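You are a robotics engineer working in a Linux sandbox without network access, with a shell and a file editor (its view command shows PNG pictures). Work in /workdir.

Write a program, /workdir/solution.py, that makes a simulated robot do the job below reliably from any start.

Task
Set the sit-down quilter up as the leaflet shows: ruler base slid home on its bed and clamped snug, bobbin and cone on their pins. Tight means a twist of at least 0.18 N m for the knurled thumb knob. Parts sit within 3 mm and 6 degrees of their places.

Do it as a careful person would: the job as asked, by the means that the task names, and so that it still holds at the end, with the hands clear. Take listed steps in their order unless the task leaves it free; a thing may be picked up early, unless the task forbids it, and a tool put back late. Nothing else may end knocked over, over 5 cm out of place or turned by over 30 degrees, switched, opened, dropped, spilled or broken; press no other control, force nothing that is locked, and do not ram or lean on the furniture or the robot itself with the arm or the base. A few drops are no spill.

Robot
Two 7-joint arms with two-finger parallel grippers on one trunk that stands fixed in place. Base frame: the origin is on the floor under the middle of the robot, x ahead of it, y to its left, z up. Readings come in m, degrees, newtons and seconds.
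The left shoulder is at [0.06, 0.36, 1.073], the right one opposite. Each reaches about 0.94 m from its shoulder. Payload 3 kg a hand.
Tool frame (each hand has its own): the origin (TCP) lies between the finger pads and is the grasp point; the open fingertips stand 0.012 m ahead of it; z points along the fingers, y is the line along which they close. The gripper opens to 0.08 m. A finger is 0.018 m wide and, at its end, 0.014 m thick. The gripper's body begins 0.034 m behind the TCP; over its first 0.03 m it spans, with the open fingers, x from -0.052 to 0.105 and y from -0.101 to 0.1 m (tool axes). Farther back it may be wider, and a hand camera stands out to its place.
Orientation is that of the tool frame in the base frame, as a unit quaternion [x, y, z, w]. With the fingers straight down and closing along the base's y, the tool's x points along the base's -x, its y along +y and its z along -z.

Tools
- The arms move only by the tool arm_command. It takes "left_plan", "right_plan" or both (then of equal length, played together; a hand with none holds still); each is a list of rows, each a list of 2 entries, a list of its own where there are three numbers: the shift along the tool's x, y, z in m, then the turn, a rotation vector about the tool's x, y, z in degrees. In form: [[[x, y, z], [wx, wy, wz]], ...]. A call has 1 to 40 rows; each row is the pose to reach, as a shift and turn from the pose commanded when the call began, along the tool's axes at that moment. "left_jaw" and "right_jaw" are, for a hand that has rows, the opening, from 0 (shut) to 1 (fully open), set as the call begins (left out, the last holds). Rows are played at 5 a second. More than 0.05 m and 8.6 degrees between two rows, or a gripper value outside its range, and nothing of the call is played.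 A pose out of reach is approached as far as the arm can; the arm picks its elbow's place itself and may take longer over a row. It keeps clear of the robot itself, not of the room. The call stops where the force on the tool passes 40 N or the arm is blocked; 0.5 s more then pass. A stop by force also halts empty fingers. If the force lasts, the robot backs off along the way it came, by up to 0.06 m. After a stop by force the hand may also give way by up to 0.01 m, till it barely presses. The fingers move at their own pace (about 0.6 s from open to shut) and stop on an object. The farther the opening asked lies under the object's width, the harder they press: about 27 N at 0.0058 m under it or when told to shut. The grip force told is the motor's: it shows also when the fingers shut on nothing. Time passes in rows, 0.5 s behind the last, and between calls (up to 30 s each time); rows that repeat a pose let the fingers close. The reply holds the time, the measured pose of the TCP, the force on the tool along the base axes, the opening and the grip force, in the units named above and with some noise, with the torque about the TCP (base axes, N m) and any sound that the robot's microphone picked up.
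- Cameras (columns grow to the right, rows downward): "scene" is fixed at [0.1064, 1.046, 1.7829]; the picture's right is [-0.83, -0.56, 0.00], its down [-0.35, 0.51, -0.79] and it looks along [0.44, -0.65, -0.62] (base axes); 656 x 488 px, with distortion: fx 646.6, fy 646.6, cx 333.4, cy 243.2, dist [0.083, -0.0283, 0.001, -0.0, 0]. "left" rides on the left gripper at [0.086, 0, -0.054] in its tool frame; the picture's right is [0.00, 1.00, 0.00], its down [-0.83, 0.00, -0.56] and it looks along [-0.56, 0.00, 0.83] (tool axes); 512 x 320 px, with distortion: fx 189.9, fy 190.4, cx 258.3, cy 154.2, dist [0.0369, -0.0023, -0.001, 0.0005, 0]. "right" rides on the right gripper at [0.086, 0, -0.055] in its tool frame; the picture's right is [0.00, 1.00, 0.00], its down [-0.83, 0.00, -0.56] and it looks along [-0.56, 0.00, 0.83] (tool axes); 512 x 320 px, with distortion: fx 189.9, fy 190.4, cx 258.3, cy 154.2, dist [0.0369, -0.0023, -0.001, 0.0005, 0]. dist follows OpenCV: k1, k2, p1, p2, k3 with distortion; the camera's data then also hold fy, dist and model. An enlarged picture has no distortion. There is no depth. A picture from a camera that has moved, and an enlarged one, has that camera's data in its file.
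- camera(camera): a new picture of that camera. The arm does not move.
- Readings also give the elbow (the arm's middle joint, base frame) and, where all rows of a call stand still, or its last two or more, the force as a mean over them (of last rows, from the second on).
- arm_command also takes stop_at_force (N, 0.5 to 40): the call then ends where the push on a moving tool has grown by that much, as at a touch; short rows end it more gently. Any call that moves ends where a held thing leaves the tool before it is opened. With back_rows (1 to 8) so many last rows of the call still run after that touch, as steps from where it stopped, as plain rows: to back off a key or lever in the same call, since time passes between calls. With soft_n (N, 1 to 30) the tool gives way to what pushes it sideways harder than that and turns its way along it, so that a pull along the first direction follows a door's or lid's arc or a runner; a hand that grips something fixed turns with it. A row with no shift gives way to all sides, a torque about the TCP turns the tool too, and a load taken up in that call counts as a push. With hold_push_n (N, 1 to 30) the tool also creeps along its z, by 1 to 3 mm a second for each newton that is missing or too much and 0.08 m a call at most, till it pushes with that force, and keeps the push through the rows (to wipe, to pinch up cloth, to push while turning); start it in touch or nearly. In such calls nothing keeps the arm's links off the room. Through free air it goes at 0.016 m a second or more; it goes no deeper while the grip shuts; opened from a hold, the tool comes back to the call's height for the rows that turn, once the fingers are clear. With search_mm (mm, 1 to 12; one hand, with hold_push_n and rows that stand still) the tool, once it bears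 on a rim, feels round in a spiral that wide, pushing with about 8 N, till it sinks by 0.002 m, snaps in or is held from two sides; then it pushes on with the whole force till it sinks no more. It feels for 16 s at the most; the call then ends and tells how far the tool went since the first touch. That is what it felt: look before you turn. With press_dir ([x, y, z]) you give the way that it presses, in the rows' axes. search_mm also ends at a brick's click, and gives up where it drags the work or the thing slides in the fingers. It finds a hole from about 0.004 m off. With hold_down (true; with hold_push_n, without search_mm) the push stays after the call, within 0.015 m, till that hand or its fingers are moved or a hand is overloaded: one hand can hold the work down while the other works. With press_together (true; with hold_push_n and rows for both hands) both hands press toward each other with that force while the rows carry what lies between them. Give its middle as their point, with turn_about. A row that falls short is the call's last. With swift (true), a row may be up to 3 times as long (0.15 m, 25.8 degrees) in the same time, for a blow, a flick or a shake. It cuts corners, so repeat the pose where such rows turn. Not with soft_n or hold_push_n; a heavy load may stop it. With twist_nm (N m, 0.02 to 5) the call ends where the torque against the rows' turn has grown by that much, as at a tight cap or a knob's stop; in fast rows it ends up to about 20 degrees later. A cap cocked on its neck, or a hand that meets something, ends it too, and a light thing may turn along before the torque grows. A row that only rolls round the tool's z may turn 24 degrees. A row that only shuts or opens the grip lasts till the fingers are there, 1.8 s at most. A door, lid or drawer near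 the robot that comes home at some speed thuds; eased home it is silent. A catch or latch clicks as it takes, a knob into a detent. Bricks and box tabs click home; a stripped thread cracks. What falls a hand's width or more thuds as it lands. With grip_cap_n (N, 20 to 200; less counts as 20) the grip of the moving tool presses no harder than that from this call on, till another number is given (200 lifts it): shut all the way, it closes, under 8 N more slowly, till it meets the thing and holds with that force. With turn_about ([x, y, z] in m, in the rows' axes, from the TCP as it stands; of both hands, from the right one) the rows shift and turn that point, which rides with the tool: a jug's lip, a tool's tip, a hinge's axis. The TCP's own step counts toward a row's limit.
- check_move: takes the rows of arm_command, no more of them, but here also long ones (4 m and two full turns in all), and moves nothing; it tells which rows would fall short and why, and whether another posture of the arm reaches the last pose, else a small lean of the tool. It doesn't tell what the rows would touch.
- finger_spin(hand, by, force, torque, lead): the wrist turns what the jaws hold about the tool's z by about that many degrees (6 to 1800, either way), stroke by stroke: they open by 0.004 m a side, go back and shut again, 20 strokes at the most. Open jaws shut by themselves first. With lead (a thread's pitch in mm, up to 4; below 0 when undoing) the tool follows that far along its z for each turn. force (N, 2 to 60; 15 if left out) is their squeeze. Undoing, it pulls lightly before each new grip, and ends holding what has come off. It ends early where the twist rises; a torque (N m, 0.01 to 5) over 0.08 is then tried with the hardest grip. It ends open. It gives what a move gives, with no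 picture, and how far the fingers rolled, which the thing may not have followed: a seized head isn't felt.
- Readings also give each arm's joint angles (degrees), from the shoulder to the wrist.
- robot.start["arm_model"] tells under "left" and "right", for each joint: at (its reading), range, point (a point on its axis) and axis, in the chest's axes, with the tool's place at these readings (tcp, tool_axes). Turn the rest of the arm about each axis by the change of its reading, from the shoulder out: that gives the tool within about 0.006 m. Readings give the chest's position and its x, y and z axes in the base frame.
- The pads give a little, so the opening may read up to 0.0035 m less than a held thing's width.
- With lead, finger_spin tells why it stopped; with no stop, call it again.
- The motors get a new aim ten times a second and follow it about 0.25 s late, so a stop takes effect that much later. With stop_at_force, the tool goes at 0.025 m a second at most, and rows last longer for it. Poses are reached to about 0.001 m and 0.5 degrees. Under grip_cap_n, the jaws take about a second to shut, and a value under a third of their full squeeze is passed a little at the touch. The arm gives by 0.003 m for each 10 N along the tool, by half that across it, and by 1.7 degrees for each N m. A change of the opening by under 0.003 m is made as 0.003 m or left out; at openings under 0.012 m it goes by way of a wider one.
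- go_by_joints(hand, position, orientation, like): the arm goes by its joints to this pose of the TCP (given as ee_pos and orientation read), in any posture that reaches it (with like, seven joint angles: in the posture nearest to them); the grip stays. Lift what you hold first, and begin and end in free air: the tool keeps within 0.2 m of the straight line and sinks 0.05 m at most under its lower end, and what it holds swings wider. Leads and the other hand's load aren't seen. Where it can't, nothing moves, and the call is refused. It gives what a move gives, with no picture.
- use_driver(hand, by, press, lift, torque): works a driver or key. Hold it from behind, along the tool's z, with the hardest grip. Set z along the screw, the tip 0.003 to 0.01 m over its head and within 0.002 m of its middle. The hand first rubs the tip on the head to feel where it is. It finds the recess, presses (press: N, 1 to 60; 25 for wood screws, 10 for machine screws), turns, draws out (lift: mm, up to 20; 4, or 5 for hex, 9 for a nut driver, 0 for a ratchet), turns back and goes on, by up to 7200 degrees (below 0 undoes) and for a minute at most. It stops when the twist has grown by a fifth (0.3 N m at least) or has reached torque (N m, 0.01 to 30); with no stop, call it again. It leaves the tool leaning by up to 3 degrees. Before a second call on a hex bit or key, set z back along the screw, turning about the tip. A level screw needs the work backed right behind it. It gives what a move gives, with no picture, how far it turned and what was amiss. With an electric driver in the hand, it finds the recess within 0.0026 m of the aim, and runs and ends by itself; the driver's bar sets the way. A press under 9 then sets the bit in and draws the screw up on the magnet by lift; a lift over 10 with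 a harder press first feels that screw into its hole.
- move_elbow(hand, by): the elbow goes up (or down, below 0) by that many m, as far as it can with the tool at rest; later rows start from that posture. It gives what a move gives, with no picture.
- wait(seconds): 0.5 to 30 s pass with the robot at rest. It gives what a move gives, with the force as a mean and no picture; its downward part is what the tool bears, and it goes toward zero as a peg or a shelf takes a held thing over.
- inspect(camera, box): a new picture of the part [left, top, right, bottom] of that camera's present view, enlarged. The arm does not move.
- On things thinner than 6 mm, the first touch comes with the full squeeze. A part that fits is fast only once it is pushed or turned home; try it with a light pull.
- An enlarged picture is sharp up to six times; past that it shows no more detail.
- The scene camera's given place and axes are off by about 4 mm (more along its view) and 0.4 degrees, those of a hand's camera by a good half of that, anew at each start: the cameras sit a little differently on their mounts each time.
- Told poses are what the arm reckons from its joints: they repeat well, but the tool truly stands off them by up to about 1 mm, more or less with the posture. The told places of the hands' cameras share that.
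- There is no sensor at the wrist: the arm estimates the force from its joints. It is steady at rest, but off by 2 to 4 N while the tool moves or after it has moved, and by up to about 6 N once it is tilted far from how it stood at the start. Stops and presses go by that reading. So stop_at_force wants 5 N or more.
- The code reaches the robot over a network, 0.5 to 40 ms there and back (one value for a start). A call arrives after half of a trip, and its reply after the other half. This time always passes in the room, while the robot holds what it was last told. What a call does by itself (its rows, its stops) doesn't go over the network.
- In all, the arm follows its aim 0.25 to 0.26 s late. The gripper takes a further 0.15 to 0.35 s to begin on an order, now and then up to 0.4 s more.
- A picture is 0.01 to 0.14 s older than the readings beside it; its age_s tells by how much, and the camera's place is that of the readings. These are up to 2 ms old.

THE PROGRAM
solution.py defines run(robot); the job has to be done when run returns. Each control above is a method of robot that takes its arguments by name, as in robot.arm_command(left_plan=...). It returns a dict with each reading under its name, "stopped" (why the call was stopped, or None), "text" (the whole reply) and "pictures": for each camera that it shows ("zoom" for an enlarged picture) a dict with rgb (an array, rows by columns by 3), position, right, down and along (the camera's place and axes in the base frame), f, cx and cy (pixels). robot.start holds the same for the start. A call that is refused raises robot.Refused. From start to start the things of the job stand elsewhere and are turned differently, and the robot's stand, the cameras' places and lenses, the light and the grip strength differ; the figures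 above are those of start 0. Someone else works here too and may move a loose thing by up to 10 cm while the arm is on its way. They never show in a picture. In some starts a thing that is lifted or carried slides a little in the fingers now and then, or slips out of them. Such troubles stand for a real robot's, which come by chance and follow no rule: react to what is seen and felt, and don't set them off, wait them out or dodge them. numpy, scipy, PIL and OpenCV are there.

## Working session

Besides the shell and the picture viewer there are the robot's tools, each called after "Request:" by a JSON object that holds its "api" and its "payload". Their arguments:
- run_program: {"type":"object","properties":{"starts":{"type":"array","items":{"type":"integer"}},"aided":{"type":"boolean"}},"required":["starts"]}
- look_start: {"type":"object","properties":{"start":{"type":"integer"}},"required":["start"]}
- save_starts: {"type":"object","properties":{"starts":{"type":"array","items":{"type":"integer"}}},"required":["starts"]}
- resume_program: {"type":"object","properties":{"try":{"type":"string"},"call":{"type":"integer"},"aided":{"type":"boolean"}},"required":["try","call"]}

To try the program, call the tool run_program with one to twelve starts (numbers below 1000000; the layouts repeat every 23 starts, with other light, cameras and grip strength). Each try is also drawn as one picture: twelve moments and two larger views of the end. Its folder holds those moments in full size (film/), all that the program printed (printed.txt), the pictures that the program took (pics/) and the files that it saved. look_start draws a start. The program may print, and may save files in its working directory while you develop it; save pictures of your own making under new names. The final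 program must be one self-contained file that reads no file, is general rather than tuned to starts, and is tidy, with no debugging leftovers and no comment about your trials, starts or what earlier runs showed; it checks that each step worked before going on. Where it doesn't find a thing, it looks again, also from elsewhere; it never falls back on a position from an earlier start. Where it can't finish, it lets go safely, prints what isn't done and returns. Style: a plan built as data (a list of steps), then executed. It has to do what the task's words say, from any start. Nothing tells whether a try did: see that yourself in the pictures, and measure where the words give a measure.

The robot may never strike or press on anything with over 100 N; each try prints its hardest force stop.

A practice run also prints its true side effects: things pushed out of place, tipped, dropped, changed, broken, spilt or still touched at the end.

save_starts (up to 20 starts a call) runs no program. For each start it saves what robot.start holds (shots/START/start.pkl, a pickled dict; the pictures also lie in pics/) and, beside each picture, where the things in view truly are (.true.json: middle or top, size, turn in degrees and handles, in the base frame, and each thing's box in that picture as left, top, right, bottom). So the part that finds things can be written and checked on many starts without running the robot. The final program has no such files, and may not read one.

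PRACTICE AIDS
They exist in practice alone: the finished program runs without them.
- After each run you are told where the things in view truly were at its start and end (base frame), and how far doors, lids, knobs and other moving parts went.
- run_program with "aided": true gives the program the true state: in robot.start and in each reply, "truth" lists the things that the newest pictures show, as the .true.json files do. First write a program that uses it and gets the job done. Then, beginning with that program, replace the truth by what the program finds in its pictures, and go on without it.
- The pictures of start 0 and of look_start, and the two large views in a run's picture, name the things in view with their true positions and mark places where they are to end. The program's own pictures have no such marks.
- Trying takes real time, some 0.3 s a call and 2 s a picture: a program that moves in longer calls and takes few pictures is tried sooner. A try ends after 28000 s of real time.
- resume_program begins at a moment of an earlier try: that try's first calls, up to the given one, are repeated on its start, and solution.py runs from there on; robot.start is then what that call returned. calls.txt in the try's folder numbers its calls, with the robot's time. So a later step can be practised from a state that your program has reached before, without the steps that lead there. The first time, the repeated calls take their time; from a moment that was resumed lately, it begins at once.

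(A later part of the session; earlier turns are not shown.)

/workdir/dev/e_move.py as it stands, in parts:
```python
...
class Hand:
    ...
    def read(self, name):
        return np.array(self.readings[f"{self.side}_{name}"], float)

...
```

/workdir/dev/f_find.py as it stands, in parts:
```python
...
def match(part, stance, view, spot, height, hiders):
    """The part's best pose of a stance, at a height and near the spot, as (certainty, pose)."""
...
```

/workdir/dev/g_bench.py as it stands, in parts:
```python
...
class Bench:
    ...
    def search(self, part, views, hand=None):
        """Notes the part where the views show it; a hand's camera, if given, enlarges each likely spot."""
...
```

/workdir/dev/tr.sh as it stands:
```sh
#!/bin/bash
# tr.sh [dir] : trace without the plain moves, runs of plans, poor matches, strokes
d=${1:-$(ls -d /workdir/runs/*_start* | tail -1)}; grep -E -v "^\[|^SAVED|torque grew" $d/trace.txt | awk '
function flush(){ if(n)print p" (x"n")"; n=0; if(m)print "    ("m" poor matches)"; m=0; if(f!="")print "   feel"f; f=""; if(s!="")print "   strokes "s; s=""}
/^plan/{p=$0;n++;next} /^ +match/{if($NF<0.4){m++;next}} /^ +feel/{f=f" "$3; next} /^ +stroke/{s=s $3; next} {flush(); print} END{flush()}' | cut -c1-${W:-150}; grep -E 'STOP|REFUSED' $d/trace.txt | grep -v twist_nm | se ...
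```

Request:
{"api": "run_program", "payload": {"starts": [10,0,3]}}

```text
start 10: the program ran to its end; ended at 678 s after 436 calls; force stops 0; side effects: rb base on the floor; picture: runs/047_start10/film.png
truly, at the start (base frame, m): slotted ruler base middle [0.675, 0.417, 0.783], turned 116.0 degrees; clamp jaw middle [0.668, 0.215, 0.761], turned -88.0 degrees; thrust washer middle [0.67, 0.148, 0.758], turned -88.0 degrees; brass bobbin middle [0.859, -0.22, 0.745], turned -133.0 degrees; quilting thread cone middle [0.688, -0.04, 0.79], turned 42.0 degrees; knurled thumb knob middle [0.672, 0.096, 0.772], turned -88.0 degrees
truly, at the end (base frame, m): slotted ruler base middle [0.19, 0.581, 0.036], turned -47.0 degrees; clamp jaw middle [0.561, 0.119, 0.745], turned -90.0 degrees; thrust washer middle [0.67, 0.148, 0.758], turned -88.0 degrees; brass bobbin middle [0.859, -0.264, 0.745], turned -132.0 degrees; quilting thread cone middle [0.68, -0.331, 0.79], turned 38.0 degrees; knurled thumb knob middle [0.563, 0.018, 0.754], turned -56.0 degrees; black plug middle [0.608, -0.508, 0.747], turned 90.0 degrees; black plug middle [0.608, -0.592, 0.747], turned 90.0 degrees; yellow plug middle [0.606, -0.658, 0.747], turned 90.0 degrees
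cpu 155 Stopped: the ruler base is not to be seen. Not done: put the ruler base on the bed; slide the ruler base home; put the clamp jaw on its rods; put the washer on the stud; put the knob on the stud; tigh

start 0: the program ran to its end; ended at 1563 s after 824 calls; force stops 0; side effects: none; picture: runs/047_start0/film.png
truly, at the start (base frame, m): slotted ruler base middle [0.759, 0.491, 0.783], turned 82.0 degrees; clamp jaw middle [0.649, 0.255, 0.761], turned -62.0 degrees; thrust washer middle [0.68, 0.195, 0.758], turned -62.0 degrees; brass bobbin middle [0.618, 0.018, 0.745], turned -83.0 degrees; quilting thread cone middle [0.682, -0.239, 0.79], turned 164.0 degrees; knurled thumb knob middle [0.704, 0.149, 0.772], turned -62.0 degrees
truly, at the end (base frame, m): slotted ruler base middle [0.842, 0.149, 0.842], turned -90.0 degrees; clamp jaw middle [0.784, 0.12, 0.836], turned -90.0 degrees; thrust washer middle [0.776, 0.119, 0.811], turned 90.0 degrees; brass bobbin middle [0.675, -0.061, 0.779], turned -112.0 degrees; quilting thread cone middle [0.681, -0.145, 0.812], turned 163.0 degrees; knurled thumb knob middle [0.749, 0.119, 0.812], turned -90.0 degrees; black plug middle [0.658, -0.542, 0.747], turned 90.0 degrees; black plug middle [0.658, -0.458, 0.747], turned 90.0 degrees
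cpu 120 The quilter is set up.

start 3: the program ran to its end; ended at 11730 s after 4507 calls; force stops 0; side effects: none; picture: runs/047_start3/film.png
truly, at the start (base frame, m): slotted ruler base middle [0.764, 0.395, 0.783], turned 86.0 degrees; clamp jaw middle [0.606, 0.16, 0.761], turned -72.0 degrees; thrust washer middle [0.626, 0.096, 0.758], turned -72.0 degrees; brass bobbin middle [0.854, 0.052, 0.745], turned 144.0 degrees; quilting thread cone middle [0.616, -0.08, 0.79], turned -76.0 degrees; knurled thumb knob middle [0.642, 0.046, 0.772], turned -72.0 degrees
truly, at the end (base frame, m): slotted ruler base middle [0.792, 0.053, 0.842], turned -90.0 degrees; clamp jaw middle [0.734, 0.022, 0.836], turned -90.0 degrees; thrust washer middle [0.726, 0.023, 0.812], turned -84.0 degrees; brass bobbin middle [0.853, 0.108, 0.745], turned 142.0 degrees; quilting thread cone middle [0.617, -0.383, 0.79], turned -76.0 degrees; knurled thumb knob middle [0.7, 0.023, 0.812], turned -90.0 degrees; black plug middle [0.608, -0.558, 0.747], turned 90.0 degrees; black plug middle [0.608, -0.642, 0.747], turned 90.0 degrees
cpu 404 Stopped: the knob does not come tight. Not done: set the clamp jaw straight; see that the ruler base is still home; put the bobbin on its pin; put the cone on its pin; take the hands clear.
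```

```bash
cd /workdir/dev; for s in 10 0 3; do echo "== $s"; W=140 ./tr.sh ../runs/047_start$s | grep -E "STEP|TROUBLE|heard|drag|strokes|  jaw|sight|feel|^\[.*left the" | cut -c1-150 | head -48; done
```

```text
== 10
STEP find the machine and its parts
STEP clear the way
drag bobbin right 0.52 [-0.   -0.04 -0.  ] [[0.99, -0.1, 0.0], [0.08, 0.74, -0.67]]
drag bobbin right 0.42 [-0.   -0.04 -0.  ] [[0.99, -0.1, 0.0], [0.08, 0.74, -0.67]]
drag bobbin right 0.44 [-0.   -0.04 -0.  ] [[0.99, -0.1, 0.0], [0.08, 0.74, -0.67]]
drag bobbin right 0.42 [-0.   -0.04 -0.  ] [[0.99, -0.1, 0.0], [0.08, 0.74, -0.67]]
drag bobbin right 0.61 [-0.   -0.04 -0.  ] [[0.98, -0.17, 0.12], [0.21, 0.72, -0.66]]
STEP put the ruler base on the bed
TROUBLE the ruler base does not go on to the bed
       ['heard: thud, thud']
TROUBLE the ruler base's edge could not be gripped
TROUBLE the ruler base is not to be seen
TROUBLE the ruler base is not to be seen
== 0
STEP find the machine and its parts
STEP clear the way
STEP put the ruler base on the bed
STEP slide the ruler base home
STEP put the clamp jaw on its rods
  sight 2 0.91 [0.6 0.8 0.2] [0.   0.   0.08]
   feel 0.6 0.8 0.7 0.9 0.6 -0.0 0.7 0.0 0.5 1.4 -0.0 0.2 -0.2 0.8 0.1 -0.1 0.5 1.0 0.7
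STEP put the washer on the stud
  sight 2 0.95 [ 1.2  0.7 -0.6] [ 0. -0.  0.]
   feel 0.6 -0.5 -0.3 0.3 0.4 -0.2 0.4 0.0
STEP put the knob on the stud
  sight 2 0.94 [0.8 0.6 0. ] [ 0.   -0.    0.02]
   feel 3.9 1.0 1.1 1.5 0.9 0.6 1.5 1.9 2.3 1.2
STEP tighten the knob
  sight 2 0.67 [-0.2  0.7  0.1] [-0. -0.  0.]
   strokes 000000000000000000000000000000100000000000012345
STEP set the clamp jaw straight
  jaw 0.89 [ 4.0875 -0.6663 -0.1801] [-0.3674 -1.1298 -5.3626]
  sight 2 0.66 [ 0.2  0.5 -2.9] [ 0.01  0.   -0.  ]
  sight 2 1.0 [-0.4  1.1 -1.8] [ 0.   -0.01 -0.  ]
  sight 2 0.75 [-0.4  1.4 -1.7] [-0.05 -0.   -0.  ]
   strokes 12345
  jaw 0.9 [ 4.5343  0.8761 -0.0748] [ 0.2408 -0.2176 -5.1478]
  sight 2 0.74 [-0.1  1.6 -1.7] [-0.02 -0.    0.  ]
  sight 2 1.0 [ 0.   2.4 -2.6] [-0.    0.01 -0.  ]
  sight 2 0.79 [-0.   2.3 -1.3] [-0.01 -0.   -0.  ]
   strokes 012345
  jaw 0.9 [ 5.6589  2.3988 -0.2568] [-0.3818  0.1037 -5.2263]
  sight 2 0.67 [-1.   3.5 -0.1] [0.02 0.   0.  ]
  sight 2 1.0 [-0.2  2.6 -1.7] [ 0.   -0.01 -0.  ]
  sight 2 0.66 [-0.2  3.3 -1.5] [ 0.07  0.   -0.  ]
   strokes 012345
  jaw 0.91 [ 5.9414  5.2918 -0.0432] [-0.8621 -0.4965 -0.5293]
STEP see that the ruler base is still home
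STEP put the bobbin on its pin
  sight 2 0.96 [0.5 0.1 1. ] [ 0.   -0.    0.04]
STEP put the cone on its pin
  sight 2 0.99 [ 0.6  0.  -0.4] [-0.    0.   -0.06]
STEP take the hands clear
== 3
STEP find the machine and its parts
STEP clear the way
drag bobbin left 0.3 [0.   0.08 0.  ] [[-0.98, -0.17, -0.12], [0.21, -0.82, -0.53]]
STEP put the ruler base on the bed
STEP slide the ruler base home
STEP put the clamp jaw on its rods
  sight 2 0.92 [ 2.   1.1 -0.6] [ 0.   -0.    0.07]
   feel -1.1 1.0 -0.1 -0.1 1.5 0.5 0.7 1.8 0.9 -0.2 1.2 1.5 0.2 1.0 1.2 -1.8 -0.0 -0.2 0.8
STEP put the washer on the stud
  sight 2 0.94 [1.9 1.4 0.1] [ 0.   -0.    0.05]
   feel 0.5 3.4 4.5 2.5 6.1 6.0 8.1
  sight 2 0.88 [ 2.4  1.8 -0.1] [ 0.   -0.    0.02]
   feel 0.8 2.6 4.2 5.7 4.8
  sight 2 0.91 [ 2.2  2.9 -0. ] [ 0.   -0.    0.06]
   feel 0.1 0.2 0.4 0.2 1.9 5.4 0.6 1.5
STEP put the knob on the stud
  sight 2 0.92 [ 1.6  1.5 -0. ] [ 0.   -0.    0.06]
   feel 3.2 4.2 -1.4 -0.7 -0.1 0.5 0.1 0.4 0.2 -1.5
STEP tighten the knob
  sight 2 0.67 [0.1 1.5 0.3] [-0.02 -0.    0.  ]
   strokes 000000000000010100000000000000000000000000012000120001234000000123400000100120000101001200000000100120101000000012000101001001200
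TROUBLE the knob does not come tight
  sight 2 0.78 [ 7.5  1.6 -1.5] [-0.04 -0.   -0.  ]
   strokes 012340120101000100000001010000100101012000010100101001012340100120000012300010012301230100123001001201000012000010010000120010010
TROUBLE the knob does not come tight
  sight 2 0.74 [7.3 1.1 0.2] [-0.02  0.    0.  ]
   strokes 001234000120000012300100010010010012345
STEP set the clamp jaw straight
  jaw 0.96 [ 2.9612 -0.2282 -0.8468] [-1.197  -4.3759 -5.8822]
  sight 2 0.71 [-0.1  1.2  0.5] [-0.02  0.    0.  ]
  sight 2 0.98 [ 0.7  1.  -1.7] [-0.    0.02  0.  ]
  sight 2 0.83 [ 0.8  5.6 -1.5] [-0.03 -0.   -0.  ]
   strokes 001001000000120000000001000012000000012000100120010010101001230001200010101001200100001012000000000100001200120000010000100000000
TROUBLE the knob does not come tight
  jaw 0.86 [ 5.8409  4.1626 -0.722 ] [ 0.1486 -0.8216 -5.8003]
  sight 2 0.68 [ 1.5  5.4 -2.5] [ 0.02 -0.   -0.  ]
  sight 2 0.98 [ 0.2  5.6 -1.7] [ 0. -0. -0.]
  sight 2 0.63 [-0.5  7.8  5.5] [-0.02 -0.    0.  ]
   strokes 00100000120000101000010000012001010123001012340010100000010123001012000101010001201201001001200001000001201201012345
  jaw 0.93 [ 6.8109  7.4816 -0.6547] [-1.6982 -1.3865 -4.8133]
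  sight 2 0.67 [ 0.9  8.2 -1.3] [-0.01  0.    0.  ]
  sight 2 0.97 [ 0.2  8.  -0.5] [ 0. -0. -0.]
  sight 2 0.52 [-0.3  6.5 -3.9] [-0.01  0.   -0.  ]
   strokes 000001200100010100000120000001200000001200000010010001200000000000000100000000000000120100010101001201000100101012000001010000001
TROUBLE the knob does not come tight
  jaw 0.88 [ 5.5493  3.5274 -0.7656] [ 0.0202 -0.925  -5.3336]
  sight 2 0.7 [ 0.8  5.  -0.7] [-0.02 -0.    0.  ]
  sight 2 0.99 [ 0.8  5.7 -1.4] [-0.    0.01  0.  ]
```

```bash
cd /workdir/dev && awk '/STEP tighten/{p=1} p' ../runs/047_start3/trace.txt | grep -v "torque grew" | sed -n '150,200p' | sed -E 's/ q\[.*\] / /; s/STOP stopped in (row [0-9]+).*/STOP \1/' | cut -c1-150
```

```text
[595] arm r6 t1045 [0.6843,0.0209,0.8161] F[-0.32,3.1,-0.03] M[-0.04,-0.03,-0.29] g0.027/19.8 {'right_jaw': 0.0} 
[596] arm r9 t1047 [0.6841,0.0176,0.8161] F[-2.3,2.0,1.0] M[-0.01,0.07,-0.16] g0.027/20.2 {'twist_nm': 0.3} 
   stroke 35 0 24.1 [-2.3  2.   1. ] [-0.01  0.07 -0.16] 20.2
[597] arm r16 t1052 [0.6842,0.0203,0.8153] F[-2.7,2.5,1.2] M[-0.14,-0.25,-0.23] g0.0362/0.1 {'right_jaw': 0.45} 
[598] arm r6 t1054 [0.6841,0.0212,0.8156] F[-2.13,2.35,1.07] M[-0.15,-0.16,-0.2] g0.027/20.4 {'right_jaw': 0.0} 
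[599] arm r9 t1056 [0.6839,0.0179,0.8162] F[-1.8,1.0,1.4] M[0.06,0.11,-0.04] g0.0272/20.4 {'twist_nm': 0.3} 
   stroke 36 0 24.2 [-1.8  1.   1.4] [ 0.06  0.11 -0.04] 20.4
[600] arm r16 t1060 [0.6835,0.0212,0.8155] F[-0.2,2.6,0.3] M[-0.07,-0.14,-0.19] g0.0362/0.0 {'right_jaw': 0.45} 
[601] arm r6 t1063 [0.6839,0.0207,0.8156] F[-1.74,2.98,-0.03] M[-0.12,-0.18,-0.13] g0.0272/19.7 {'right_jaw': 0.0} 
[602] arm r9 t1065 [0.6844,0.0179,0.8156] F[-3.3,2.5,1.7] M[0.1,-0.13,-0.05] g0.0272/20.3 {'twist_nm': 0.3} 
   stroke 37 0 24.4 [-3.3  2.5  1.7] [ 0.1  -0.13 -0.05] 20.3
[603] arm r16 t1069 [0.6848,0.021,0.8166] F[-0.6,2.7,1.0] M[-0.03,0.06,-0.13] g0.0362/0.1 {'right_jaw': 0.45} 
[604] arm r6 t1071 [0.6847,0.021,0.8164] F[-1.01,2.93,0.97] M[0.05,0.1,-0.06] g0.027/19.9 {'right_jaw': 0.0} 
[605] arm r9 t1074 [0.6849,0.0177,0.8159] F[-1.2,1.5,-0.1] M[-0.04,-0.25,0.06] g0.027/20.1 {'twist_nm': 0.3} 
   stroke 38 0 24.6 [-1.2  1.5 -0.1] [-0.04 -0.25  0.06] 20.1
[606] arm r16 t1078 [0.6847,0.0211,0.8157] F[-0.7,2.9,1.1] M[0.07,0.13,-0.38] g0.036/0.0 {'right_jaw': 0.45} 
[607] arm r6 t1080 [0.6846,0.021,0.8154] F[-1.03,2.73,1.25] M[0.06,0.16,-0.3] g0.027/20.3 {'right_jaw': 0.0} 
[608] arm r9 t1082 [0.6847,0.0179,0.8155] F[-4.0,1.4,0.3] M[0.15,-0.12,-0.16] g0.027/19.9 {'twist_nm': 0.3} 
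   stroke 39 0 24.8 [-4.   1.4  0.3] [ 0.15 -0.12 -0.16] 19.9
[609] arm r16 t1086 [0.6855,0.0202,0.8162] F[-0.2,3.3,1.7] M[-0.08,0.17,-0.21] g0.036/0.1 {'right_jaw': 0.45} 
[610] arm r6 t1088 [0.6851,0.021,0.816] F[-0.57,3.13,1.46] M[-0.1,0.19,-0.23] g0.027/20.3 {'right_jaw': 0.0} 
[611] arm r9 t1090 [0.6849,0.0175,0.8159] F[-0.7,2.9,0.7] M[0.11,-0.07,0.05] g0.027/19.7 {'twist_nm': 0.3} 
   stroke 40 0 24.9 [-0.7  2.9  0.7] [ 0.11 -0.07  0.05] 19.7
[612] arm r16 t1095 [0.6848,0.0207,0.8156] F[-2.2,2.1,0.5] M[0.13,-0.11,-0.2] g0.0362/0.1 {'right_jaw': 0.45} 
[613] arm r6 t1097 [0.6849,0.0207,0.8159] F[-2.6,1.61,0.48] M[0.09,-0.15,-0.19] g0.027/19.7 {'right_jaw': 0.0} 
[614] arm r9 t1099 [0.685,0.0174,0.8159] F[-1.7,-0.2,0.6] M[0.23,0.08,0.03] g0.027/20.0 {'twist_nm': 0.3} 
   stroke 41 0 25.1 [-1.7 -0.2  0.6] [0.23 0.08 0.03] 20.0
[615] arm r16 t1103 [0.6854,0.0207,0.8158] F[-0.3,4.1,0.2] M[-0.16,-0.07,-0.34] g0.0362/0.1 {'right_jaw': 0.45} 
[616] arm r6 t1105 [0.6852,0.0209,0.8157] F[-1.08,4.59,0.44] M[-0.23,-0.06,-0.41] g0.027/20.4 {'right_jaw': 0.0} 
[617] arm r9 t1108 [0.6851,0.018,0.8156] F[-1.6,1.8,1.1] M[0.2,-0.06,-0.02] g0.027/20.0 {'twist_nm': 0.3} 
   stroke 42 0 25.3 [-1.6  1.8  1.1] [ 0.2  -0.06 -0.02] 20.0
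[618] arm r16 t1112 [0.686,0.0203,0.8165] F[-0.6,2.6,0.4] M[0.07,-0.17,-0.25] g0.0362/0.0 {'right_jaw': 0.45} 
[619] arm r6 t1114 [0.6853,0.0212,0.8166] F[-1.68,2.56,3.66] M[0.09,-0.24,-0.19] g0.027/19.8 {'right_jaw': 0.0} 
   stroke 43 1 25.4 [0.5 3.4 0.8] [-0.01 -0.11 -0.16] 20.4
[621] arm r7 t1117 [0.6851,0.0174,0.8168] F[-2.56,2.49,0.09] M[-0.03,0.02,-0.02] g0.027/19.9  
[622] arm r16 t1122 [0.6855,0.0199,0.8171] F[-0.1,3.5,-0.8] M[-0.04,-0.1,-0.39] g0.0362/0.0 {'right_jaw': 0.45} 
[623] arm r6 t1124 [0.6856,0.0204,0.8163] F[1.03,2.71,-0.12] M[0.01,-0.12,-0.42] g0.027/20.0 {'right_jaw': 0.0} 
   stroke 44 2 25.4 [-0.9  2.1 -0.1] [-0.19 -0.07 -0.04] 20.0
[625] arm r7 t1128 [0.6852,0.0171,0.8155] F[-3.32,0.77,1.58] M[-0.23,-0.04,-0.22] g0.027/19.9  
[626] arm r16 t1132 [0.685,0.0201,0.8162] F[-0.5,2.8,1.2] M[0.12,-0.06,-0.28] g0.0362/0.1 {'right_jaw': 0.45} 
[627] arm r6 t1134 [0.6848,0.0206,0.8158] F[-0.6,1.97,2.36] M[0.13,0.05,-0.37] g0.0272/20.3 {'right_jaw': 0.0} 
[628] arm r9 t1137 [0.6849,0.0176,0.8151] F[-2.7,1.2,0.8] M[-0.12,-0.12,-0.15] g0.0272/20.2 {'twist_nm': 0.3} 
   stroke 45 0 25.4 [-2.7  1.2  0.8] [-0.12 -0.12 -0.15] 20.2
[629] arm r16 t1141 [0.6846,0.0202,0.8153] F[-1.0,1.5,0.4] M[-0.06,-0.17,-0.19] g0.0362/0.1 {'right_jaw': 0.45} 
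[630] arm r6 t1143 [0.6853,0.0199,0.8156] F[-1.16,1.97,0.93] M[-0.04,0.13,-0.16] g0.0272/19.8 {'right_jaw': 0.0} 
[631] arm r9 t1146 [0.6852,0.0173,0.8154] F[-2.0,0.4,1.3] M[-0.15,0.08,0.11] g0.0272/20.3 {'twist_nm': 0.3} 
   stroke 46 0 25.4 [-2.   0.4  1.3] [-0.15  0.08  0.11] 20.3
[632] arm r16 t1150 [0.6853,0.0198,0.8163] F[-1.6,3.1,2.3] M[-0.08,-0.05,-0.35] g0.0362/0.1 {'right_jaw': 0.45} 
[633] arm r6 t1153 [0.6847,0.0206,0.8163] F[-2.46,2.25,2.4] M[-0.1,-0.08,-0.37] g0.027/20.1 {'right_jaw': 0.0} 
[634] arm r9 t1155 [0.6851,0.0179,0.8153] F[-2.4,1.3,1.3] M[-0.07,0.04,-0.02] g0.0272/19.7 {'twist_nm': 0.3} 
   stroke 47 0 25.4 [-2.4  1.3  1.3] [-0.07  0.04 -0.02] 19.7
```

```bash
cd /workdir/dev && cat > t65.py <<'E'
import re,sys,numpy as np
for run in sys.argv[1:]:
    T=open(f'/workdir/runs/{run}/trace.txt').read().split('\n'); out=[]; prev=None; g=None
    for l in T:
        m=re.match(r'\[(\d+)\] arm \w(\d+) t\d+ \[(.*?)\] F\[(.*?)\] M\[(.*?)\] g(\S+)/(\S+) q',l)
        if m:
            M=float(m.group(5).split(',')[0])
            if 'twist_nm' in l:
                r=re.search(r'in row (\d+)',l); out.append('%d/%d%s'%(round(prev*100),round(M*100),'*'+r.group(1) if r else '')); g=m.group(7)
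            prev=M
        if l.startswith(('TROUBLE','STEP')) and out: print(run,'grip',g,len(out),' '.join(out[20:80] if len(out)>30 else out)); out=[]; break
E
python3 t65.py 047_start3 047_start0 046_start2 038_start1 038_start4; grep -m3 "torque grew" ../runs/047_start3/trace.txt | cut -c1-400
```

```text
047_start3 grip 19.8 140 8/-1 0/-8 1/4 3/-12 11/11 12/5 -7/-1 18/-5 -1/21 -15/14 -8/1 -6/6 -11/15 0/13 -11/-6 -4/-1 -15/6 -12/10 5/-4 6/15 -10/11 9/23 -23/20 9/-1*6 1/-19*6 13/-12 -4/-15 -10/-7 5/10*4 5/4*3 1/-8 -3/-2 -15/-7 3/14*4 10/31*3 15/-3*3 17/21*3 -10/6 -1/-3 -11/16 -4/-25 5/-13 -2/-2 7/0*5 7/12*4 19/-3*2 7/25*2 4/-14 16/3 -3/-15 2/-1 5/8 16/-3*2 -8/15 -6/10 -1/16*3 11/19*2 -16/-2 -5/-2 3/-1
047_start0 grip 27.3 48 -15/-1 -2/-24 -20/-14 -13/5 -19/-8 -10/-17 -15/-6 -4/-6 -10/-19 -17/-4 0/-12*4 -6/-23 -33/-10 -11/-20 -31/-23 -10/-8 -11/-7 -20/-7 -7/-9 -8/-7 -25/-23 -25/-4 -15/-1 -27/-15*5 -8/-29*2 -31/6*5 6/-22*2 -25/-28*2
046_start2 grip 37.8 48 6/-7 -12/-7 -3/3 -4/-4 11/9 3/9 6/7 6/-7 9/-3 20/-8*5 -10/-3 9/-8*5 -9/-17 -2/-1 5/-15 4/2 5/4 -8/7 0/-11 5/13 1/15 12/21 -1/7 3/18*5 8/-2*2 2/32*2 15/42*2 -9/39*2
038_start1 grip 40.0 48 6/36 21/13 12/30 12/23 42/27 20/-7 24/40 11/-8 18/12 23/-2 17/3 20/30 23/22 7/31 23/28 14/29 11/16 8/32 27/17 5/39 30/13 23/6 22/22 8/58*6 19/20*2 15/31*2 17/29*2 28/60*2
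038_start4 grip 38.4 48 5/-5 -2/15 -3/26 8/14 0/4 -6/1 12/38 -2/17 -6/27 21/2 -3/16 -5/14 -12/11 15/2 6/0 6/24 -5/12 6/19 -16/8 4/12 11/14 -11/0 -4/12 -26/26*4 20/1*2 48/23*2 6/32*2 13/22*2
[528] arm r9 t855 [0.6799,0.0199,0.8157] F[-3.2,3.2,1.5] M[0.12,-0.23,-0.02] g0.027/20.0 q[-11,63,55,99,-117,55,-78] {'twist_nm': 0.3} STOP stopped in row 5 (right hand): the torque grew by the amount asked; the commanded pose is now the measured one
       ['stopped in row 5 (right hand): the torque grew by the amount asked; the commanded pose is now the measured one']
[535] arm r9 t874 [0.6803,0.0195,0.8164] F[-1.9,3.6,2.3] M[-0.25,-0.1,-0.24] g0.027/20.1 q[-6,61,52,97,-112,60,-84] {'twist_nm': 0.3} STOP stopped in row 3 (right hand): the torque grew by the amount asked; the commanded pose is now the measured one
```

```bash
cd /workdir/dev; wc -l a_geom.py b_kin.py c_vis.py d_model.py e_move.py f_find.py g_bench.py h_handle.py i_base.py j_clamp.py k_job.py; cat logrob.py x0.py mk.sh rs.sh; ls ../runs | tail -8
```

```text
   105 a_geom.py
   125 b_kin.py
   330 c_vis.py
   145 d_model.py
   442 e_move.py
    49 f_find.py
   159 g_bench.py
   332 h_handle.py
   140 i_base.py
   195 j_clamp.py
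   170 k_job.py
  2192 total


# ---- development harness
import pickle as _pk
class _Log:
    def __init__(s,robot):
        s._r=robot; s.start=robot.start; s.Refused=robot.Refused; s._f=open('log.pkl','wb'); _pk.dump(('start',{},robot.start),s._f); s._f.flush(); s.n=0
    def __getattr__(s,name):
        fn=getattr(s._r,name)
        def call(**k):
            s.n+=1
            try: r=fn(**k)
            except s.Refused as e:
                print(f'[{s.n}] {name} REFUSED {e}'); raise
            _pk.dump((name,k,dict(r)),s._f); s._f.flush()
            if name not in('inspect','camera','check_move'):
                for h in ('left','right'):
                    if h+'_plan' in k or k.get('hand')==h or (name=='wait' and h=='left'):
                        o={a:(round(b,3) if isinstance(b,float) else b) for a,b in k.items() if not a.endswith('_plan') and a not in('position','orientation','like','hand','press_dir')}
                        print(f"[{s.n}] {name[:3]} {h[0]}{len(k.get(h+'_plan',[]))} t{r['t']:.0f} {r[h+'_ee_pos']} F{r.get(h+'_mean force',r[h+'_force'])} M{r[h+'_wrist_torque']} g{r[h+'_finger_gap']}/{r[h+'_grasp_force']} q{[round(x) for x in r[h+'_joint angles']]} {o or ''} {'STOP '+str(r['stopped']) if r['stopped'] else ''}".replace(', ',','))
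                extra=[l for l in r['text'].split('\n') if not l.startswith(('t:','left_','right_','chest')) and 'joints allow a turn' not in l and 'stops so far' not in l]
                if extra: print('      ',extra)
            return r
        return call
_run=run
def run(robot):
    np.set_printoptions(precision=4,suppress=True,linewidth=160)
    import contextlib,traceback,time
    t0=time.process_time()
    with open('trace.txt','w',buffering=1) as f, contextlib.redirect_stdout(f):
        try: _run(_Log(robot))
        except Exception: traceback.print_exc(file=f)
    print('cpu %.0f'%(time.process_time()-t0), open('trace.txt').read().strip().split('\n')[-1][:200])
import pickle
def viewpose(point,az,el,dist,roll=0):
    d=turn(Z,az)[:3,:3]@vec(np.cos(np.radians(el)),0,-np.sin(np.radians(el)))
    return aimed(point-dist*d,d,turn(Z,az)[:3,:3]@Y)@turn(Z,roll)@inv(NOMINAL_MOUNT)
def up(P,h): return moved(P,h*Z)
def scenezoom(J,point,r):
    p=J.left.robot.start['pictures']['scene']; d=point-p['position']
    u=p['cx']+p['f']*(d@p['right'])/(d@p['along']); v=p['cy']+p['f']*(d@p['down'])/(d@p['along']); w=p['f']*r/(d@p['along'])
    J.left.call('inspect',camera='scene',box=[int(max(0,u-1.34*w)),int(max(0,v-w)),int(min(655,u+1.34*w)),int(min(487,v+w))])
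def save(J,name='state'):
    r=J.left.robot
    extra={k:v for k,v in J.__dict__.items() if k not in('room','hands','left','right','poses','views')}
    pickle.dump(dict(start=r.start,room={k:[(b.half,b.corner,b.pose) for b in v] for k,v in J.room.things.items()},front=J.room.table_front,extra=extra,poses={p.name:P for p,P in J.poses.items()},
        hands=[dict(mount=h.mount,aim=h.aim,seat=h.seat,trail=h.trail[-40:],width=h.width,part=h.part and h.part.name) for h in J.hands]),open(name+'.pkl','wb'))
    print('SAVED',name,'at call',r.n)
def restore(robot,cls,path):
    S=pickle.load(open(f'/workdir/runs/{path}.pkl','rb')); now=dict(robot.start); robot.start=S['start']
    J=cls(robot); J.left.readings.update(now); J.room.things={k:[Block(-h,h,c,p) for h,c,p in v] for k,v in S['room'].items()}; J.room.table_front=S['front']; J.__dict__.update(S['extra'])
    names={p.name:p for p in LOOSE+[BOARD]}
    J.poses={names[k]:v for k,v in S['poses'].items()}
    for h,d in zip(J.hands,S['hands']): h.__dict__.update(d); h.part=names.get(d['part'])
    return J
def roll_of(J,hand,tag):
    B=J.poses[BASE]; P=J.on_stud(JAW,B,0.039); hid=[b.at(B) for b in PLATE_BLOCKS]
    v=hand.look(JAW.centre(P),0.06); s=P
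    for k in range(2): s,sh=fit(JAW.features,s,[v],level(0.004,0.003,3,8),0.005,hid)
    print('ROLL',tag,round(sh,2),(s[:3,3]-P[:3,3])*1000,rotation_to(P,s))
#!/bin/bash
cd /workdir/dev; cat [a-z]_*.py "$@" logrob.py > ../solution.py; python3 -m py_compile ../solution.py
#!/bin/bash
# rs.sh NNN_startX step [extra files] : build a program that resumes from that step
cd /workdir/dev; echo "run = resume_run('$1/step$2', $2)" > /tmp/z.py; ./mk.sh x0.py y0.py "${@:3}" /tmp/z.py; grep "SAVED step$2" ../runs/$1/trace.txt; head -1 ../runs/$1/calls.txt
045_start3
045_start8
046_start0
046_start10
046_start2
047_start0
047_start10
047_start3
```

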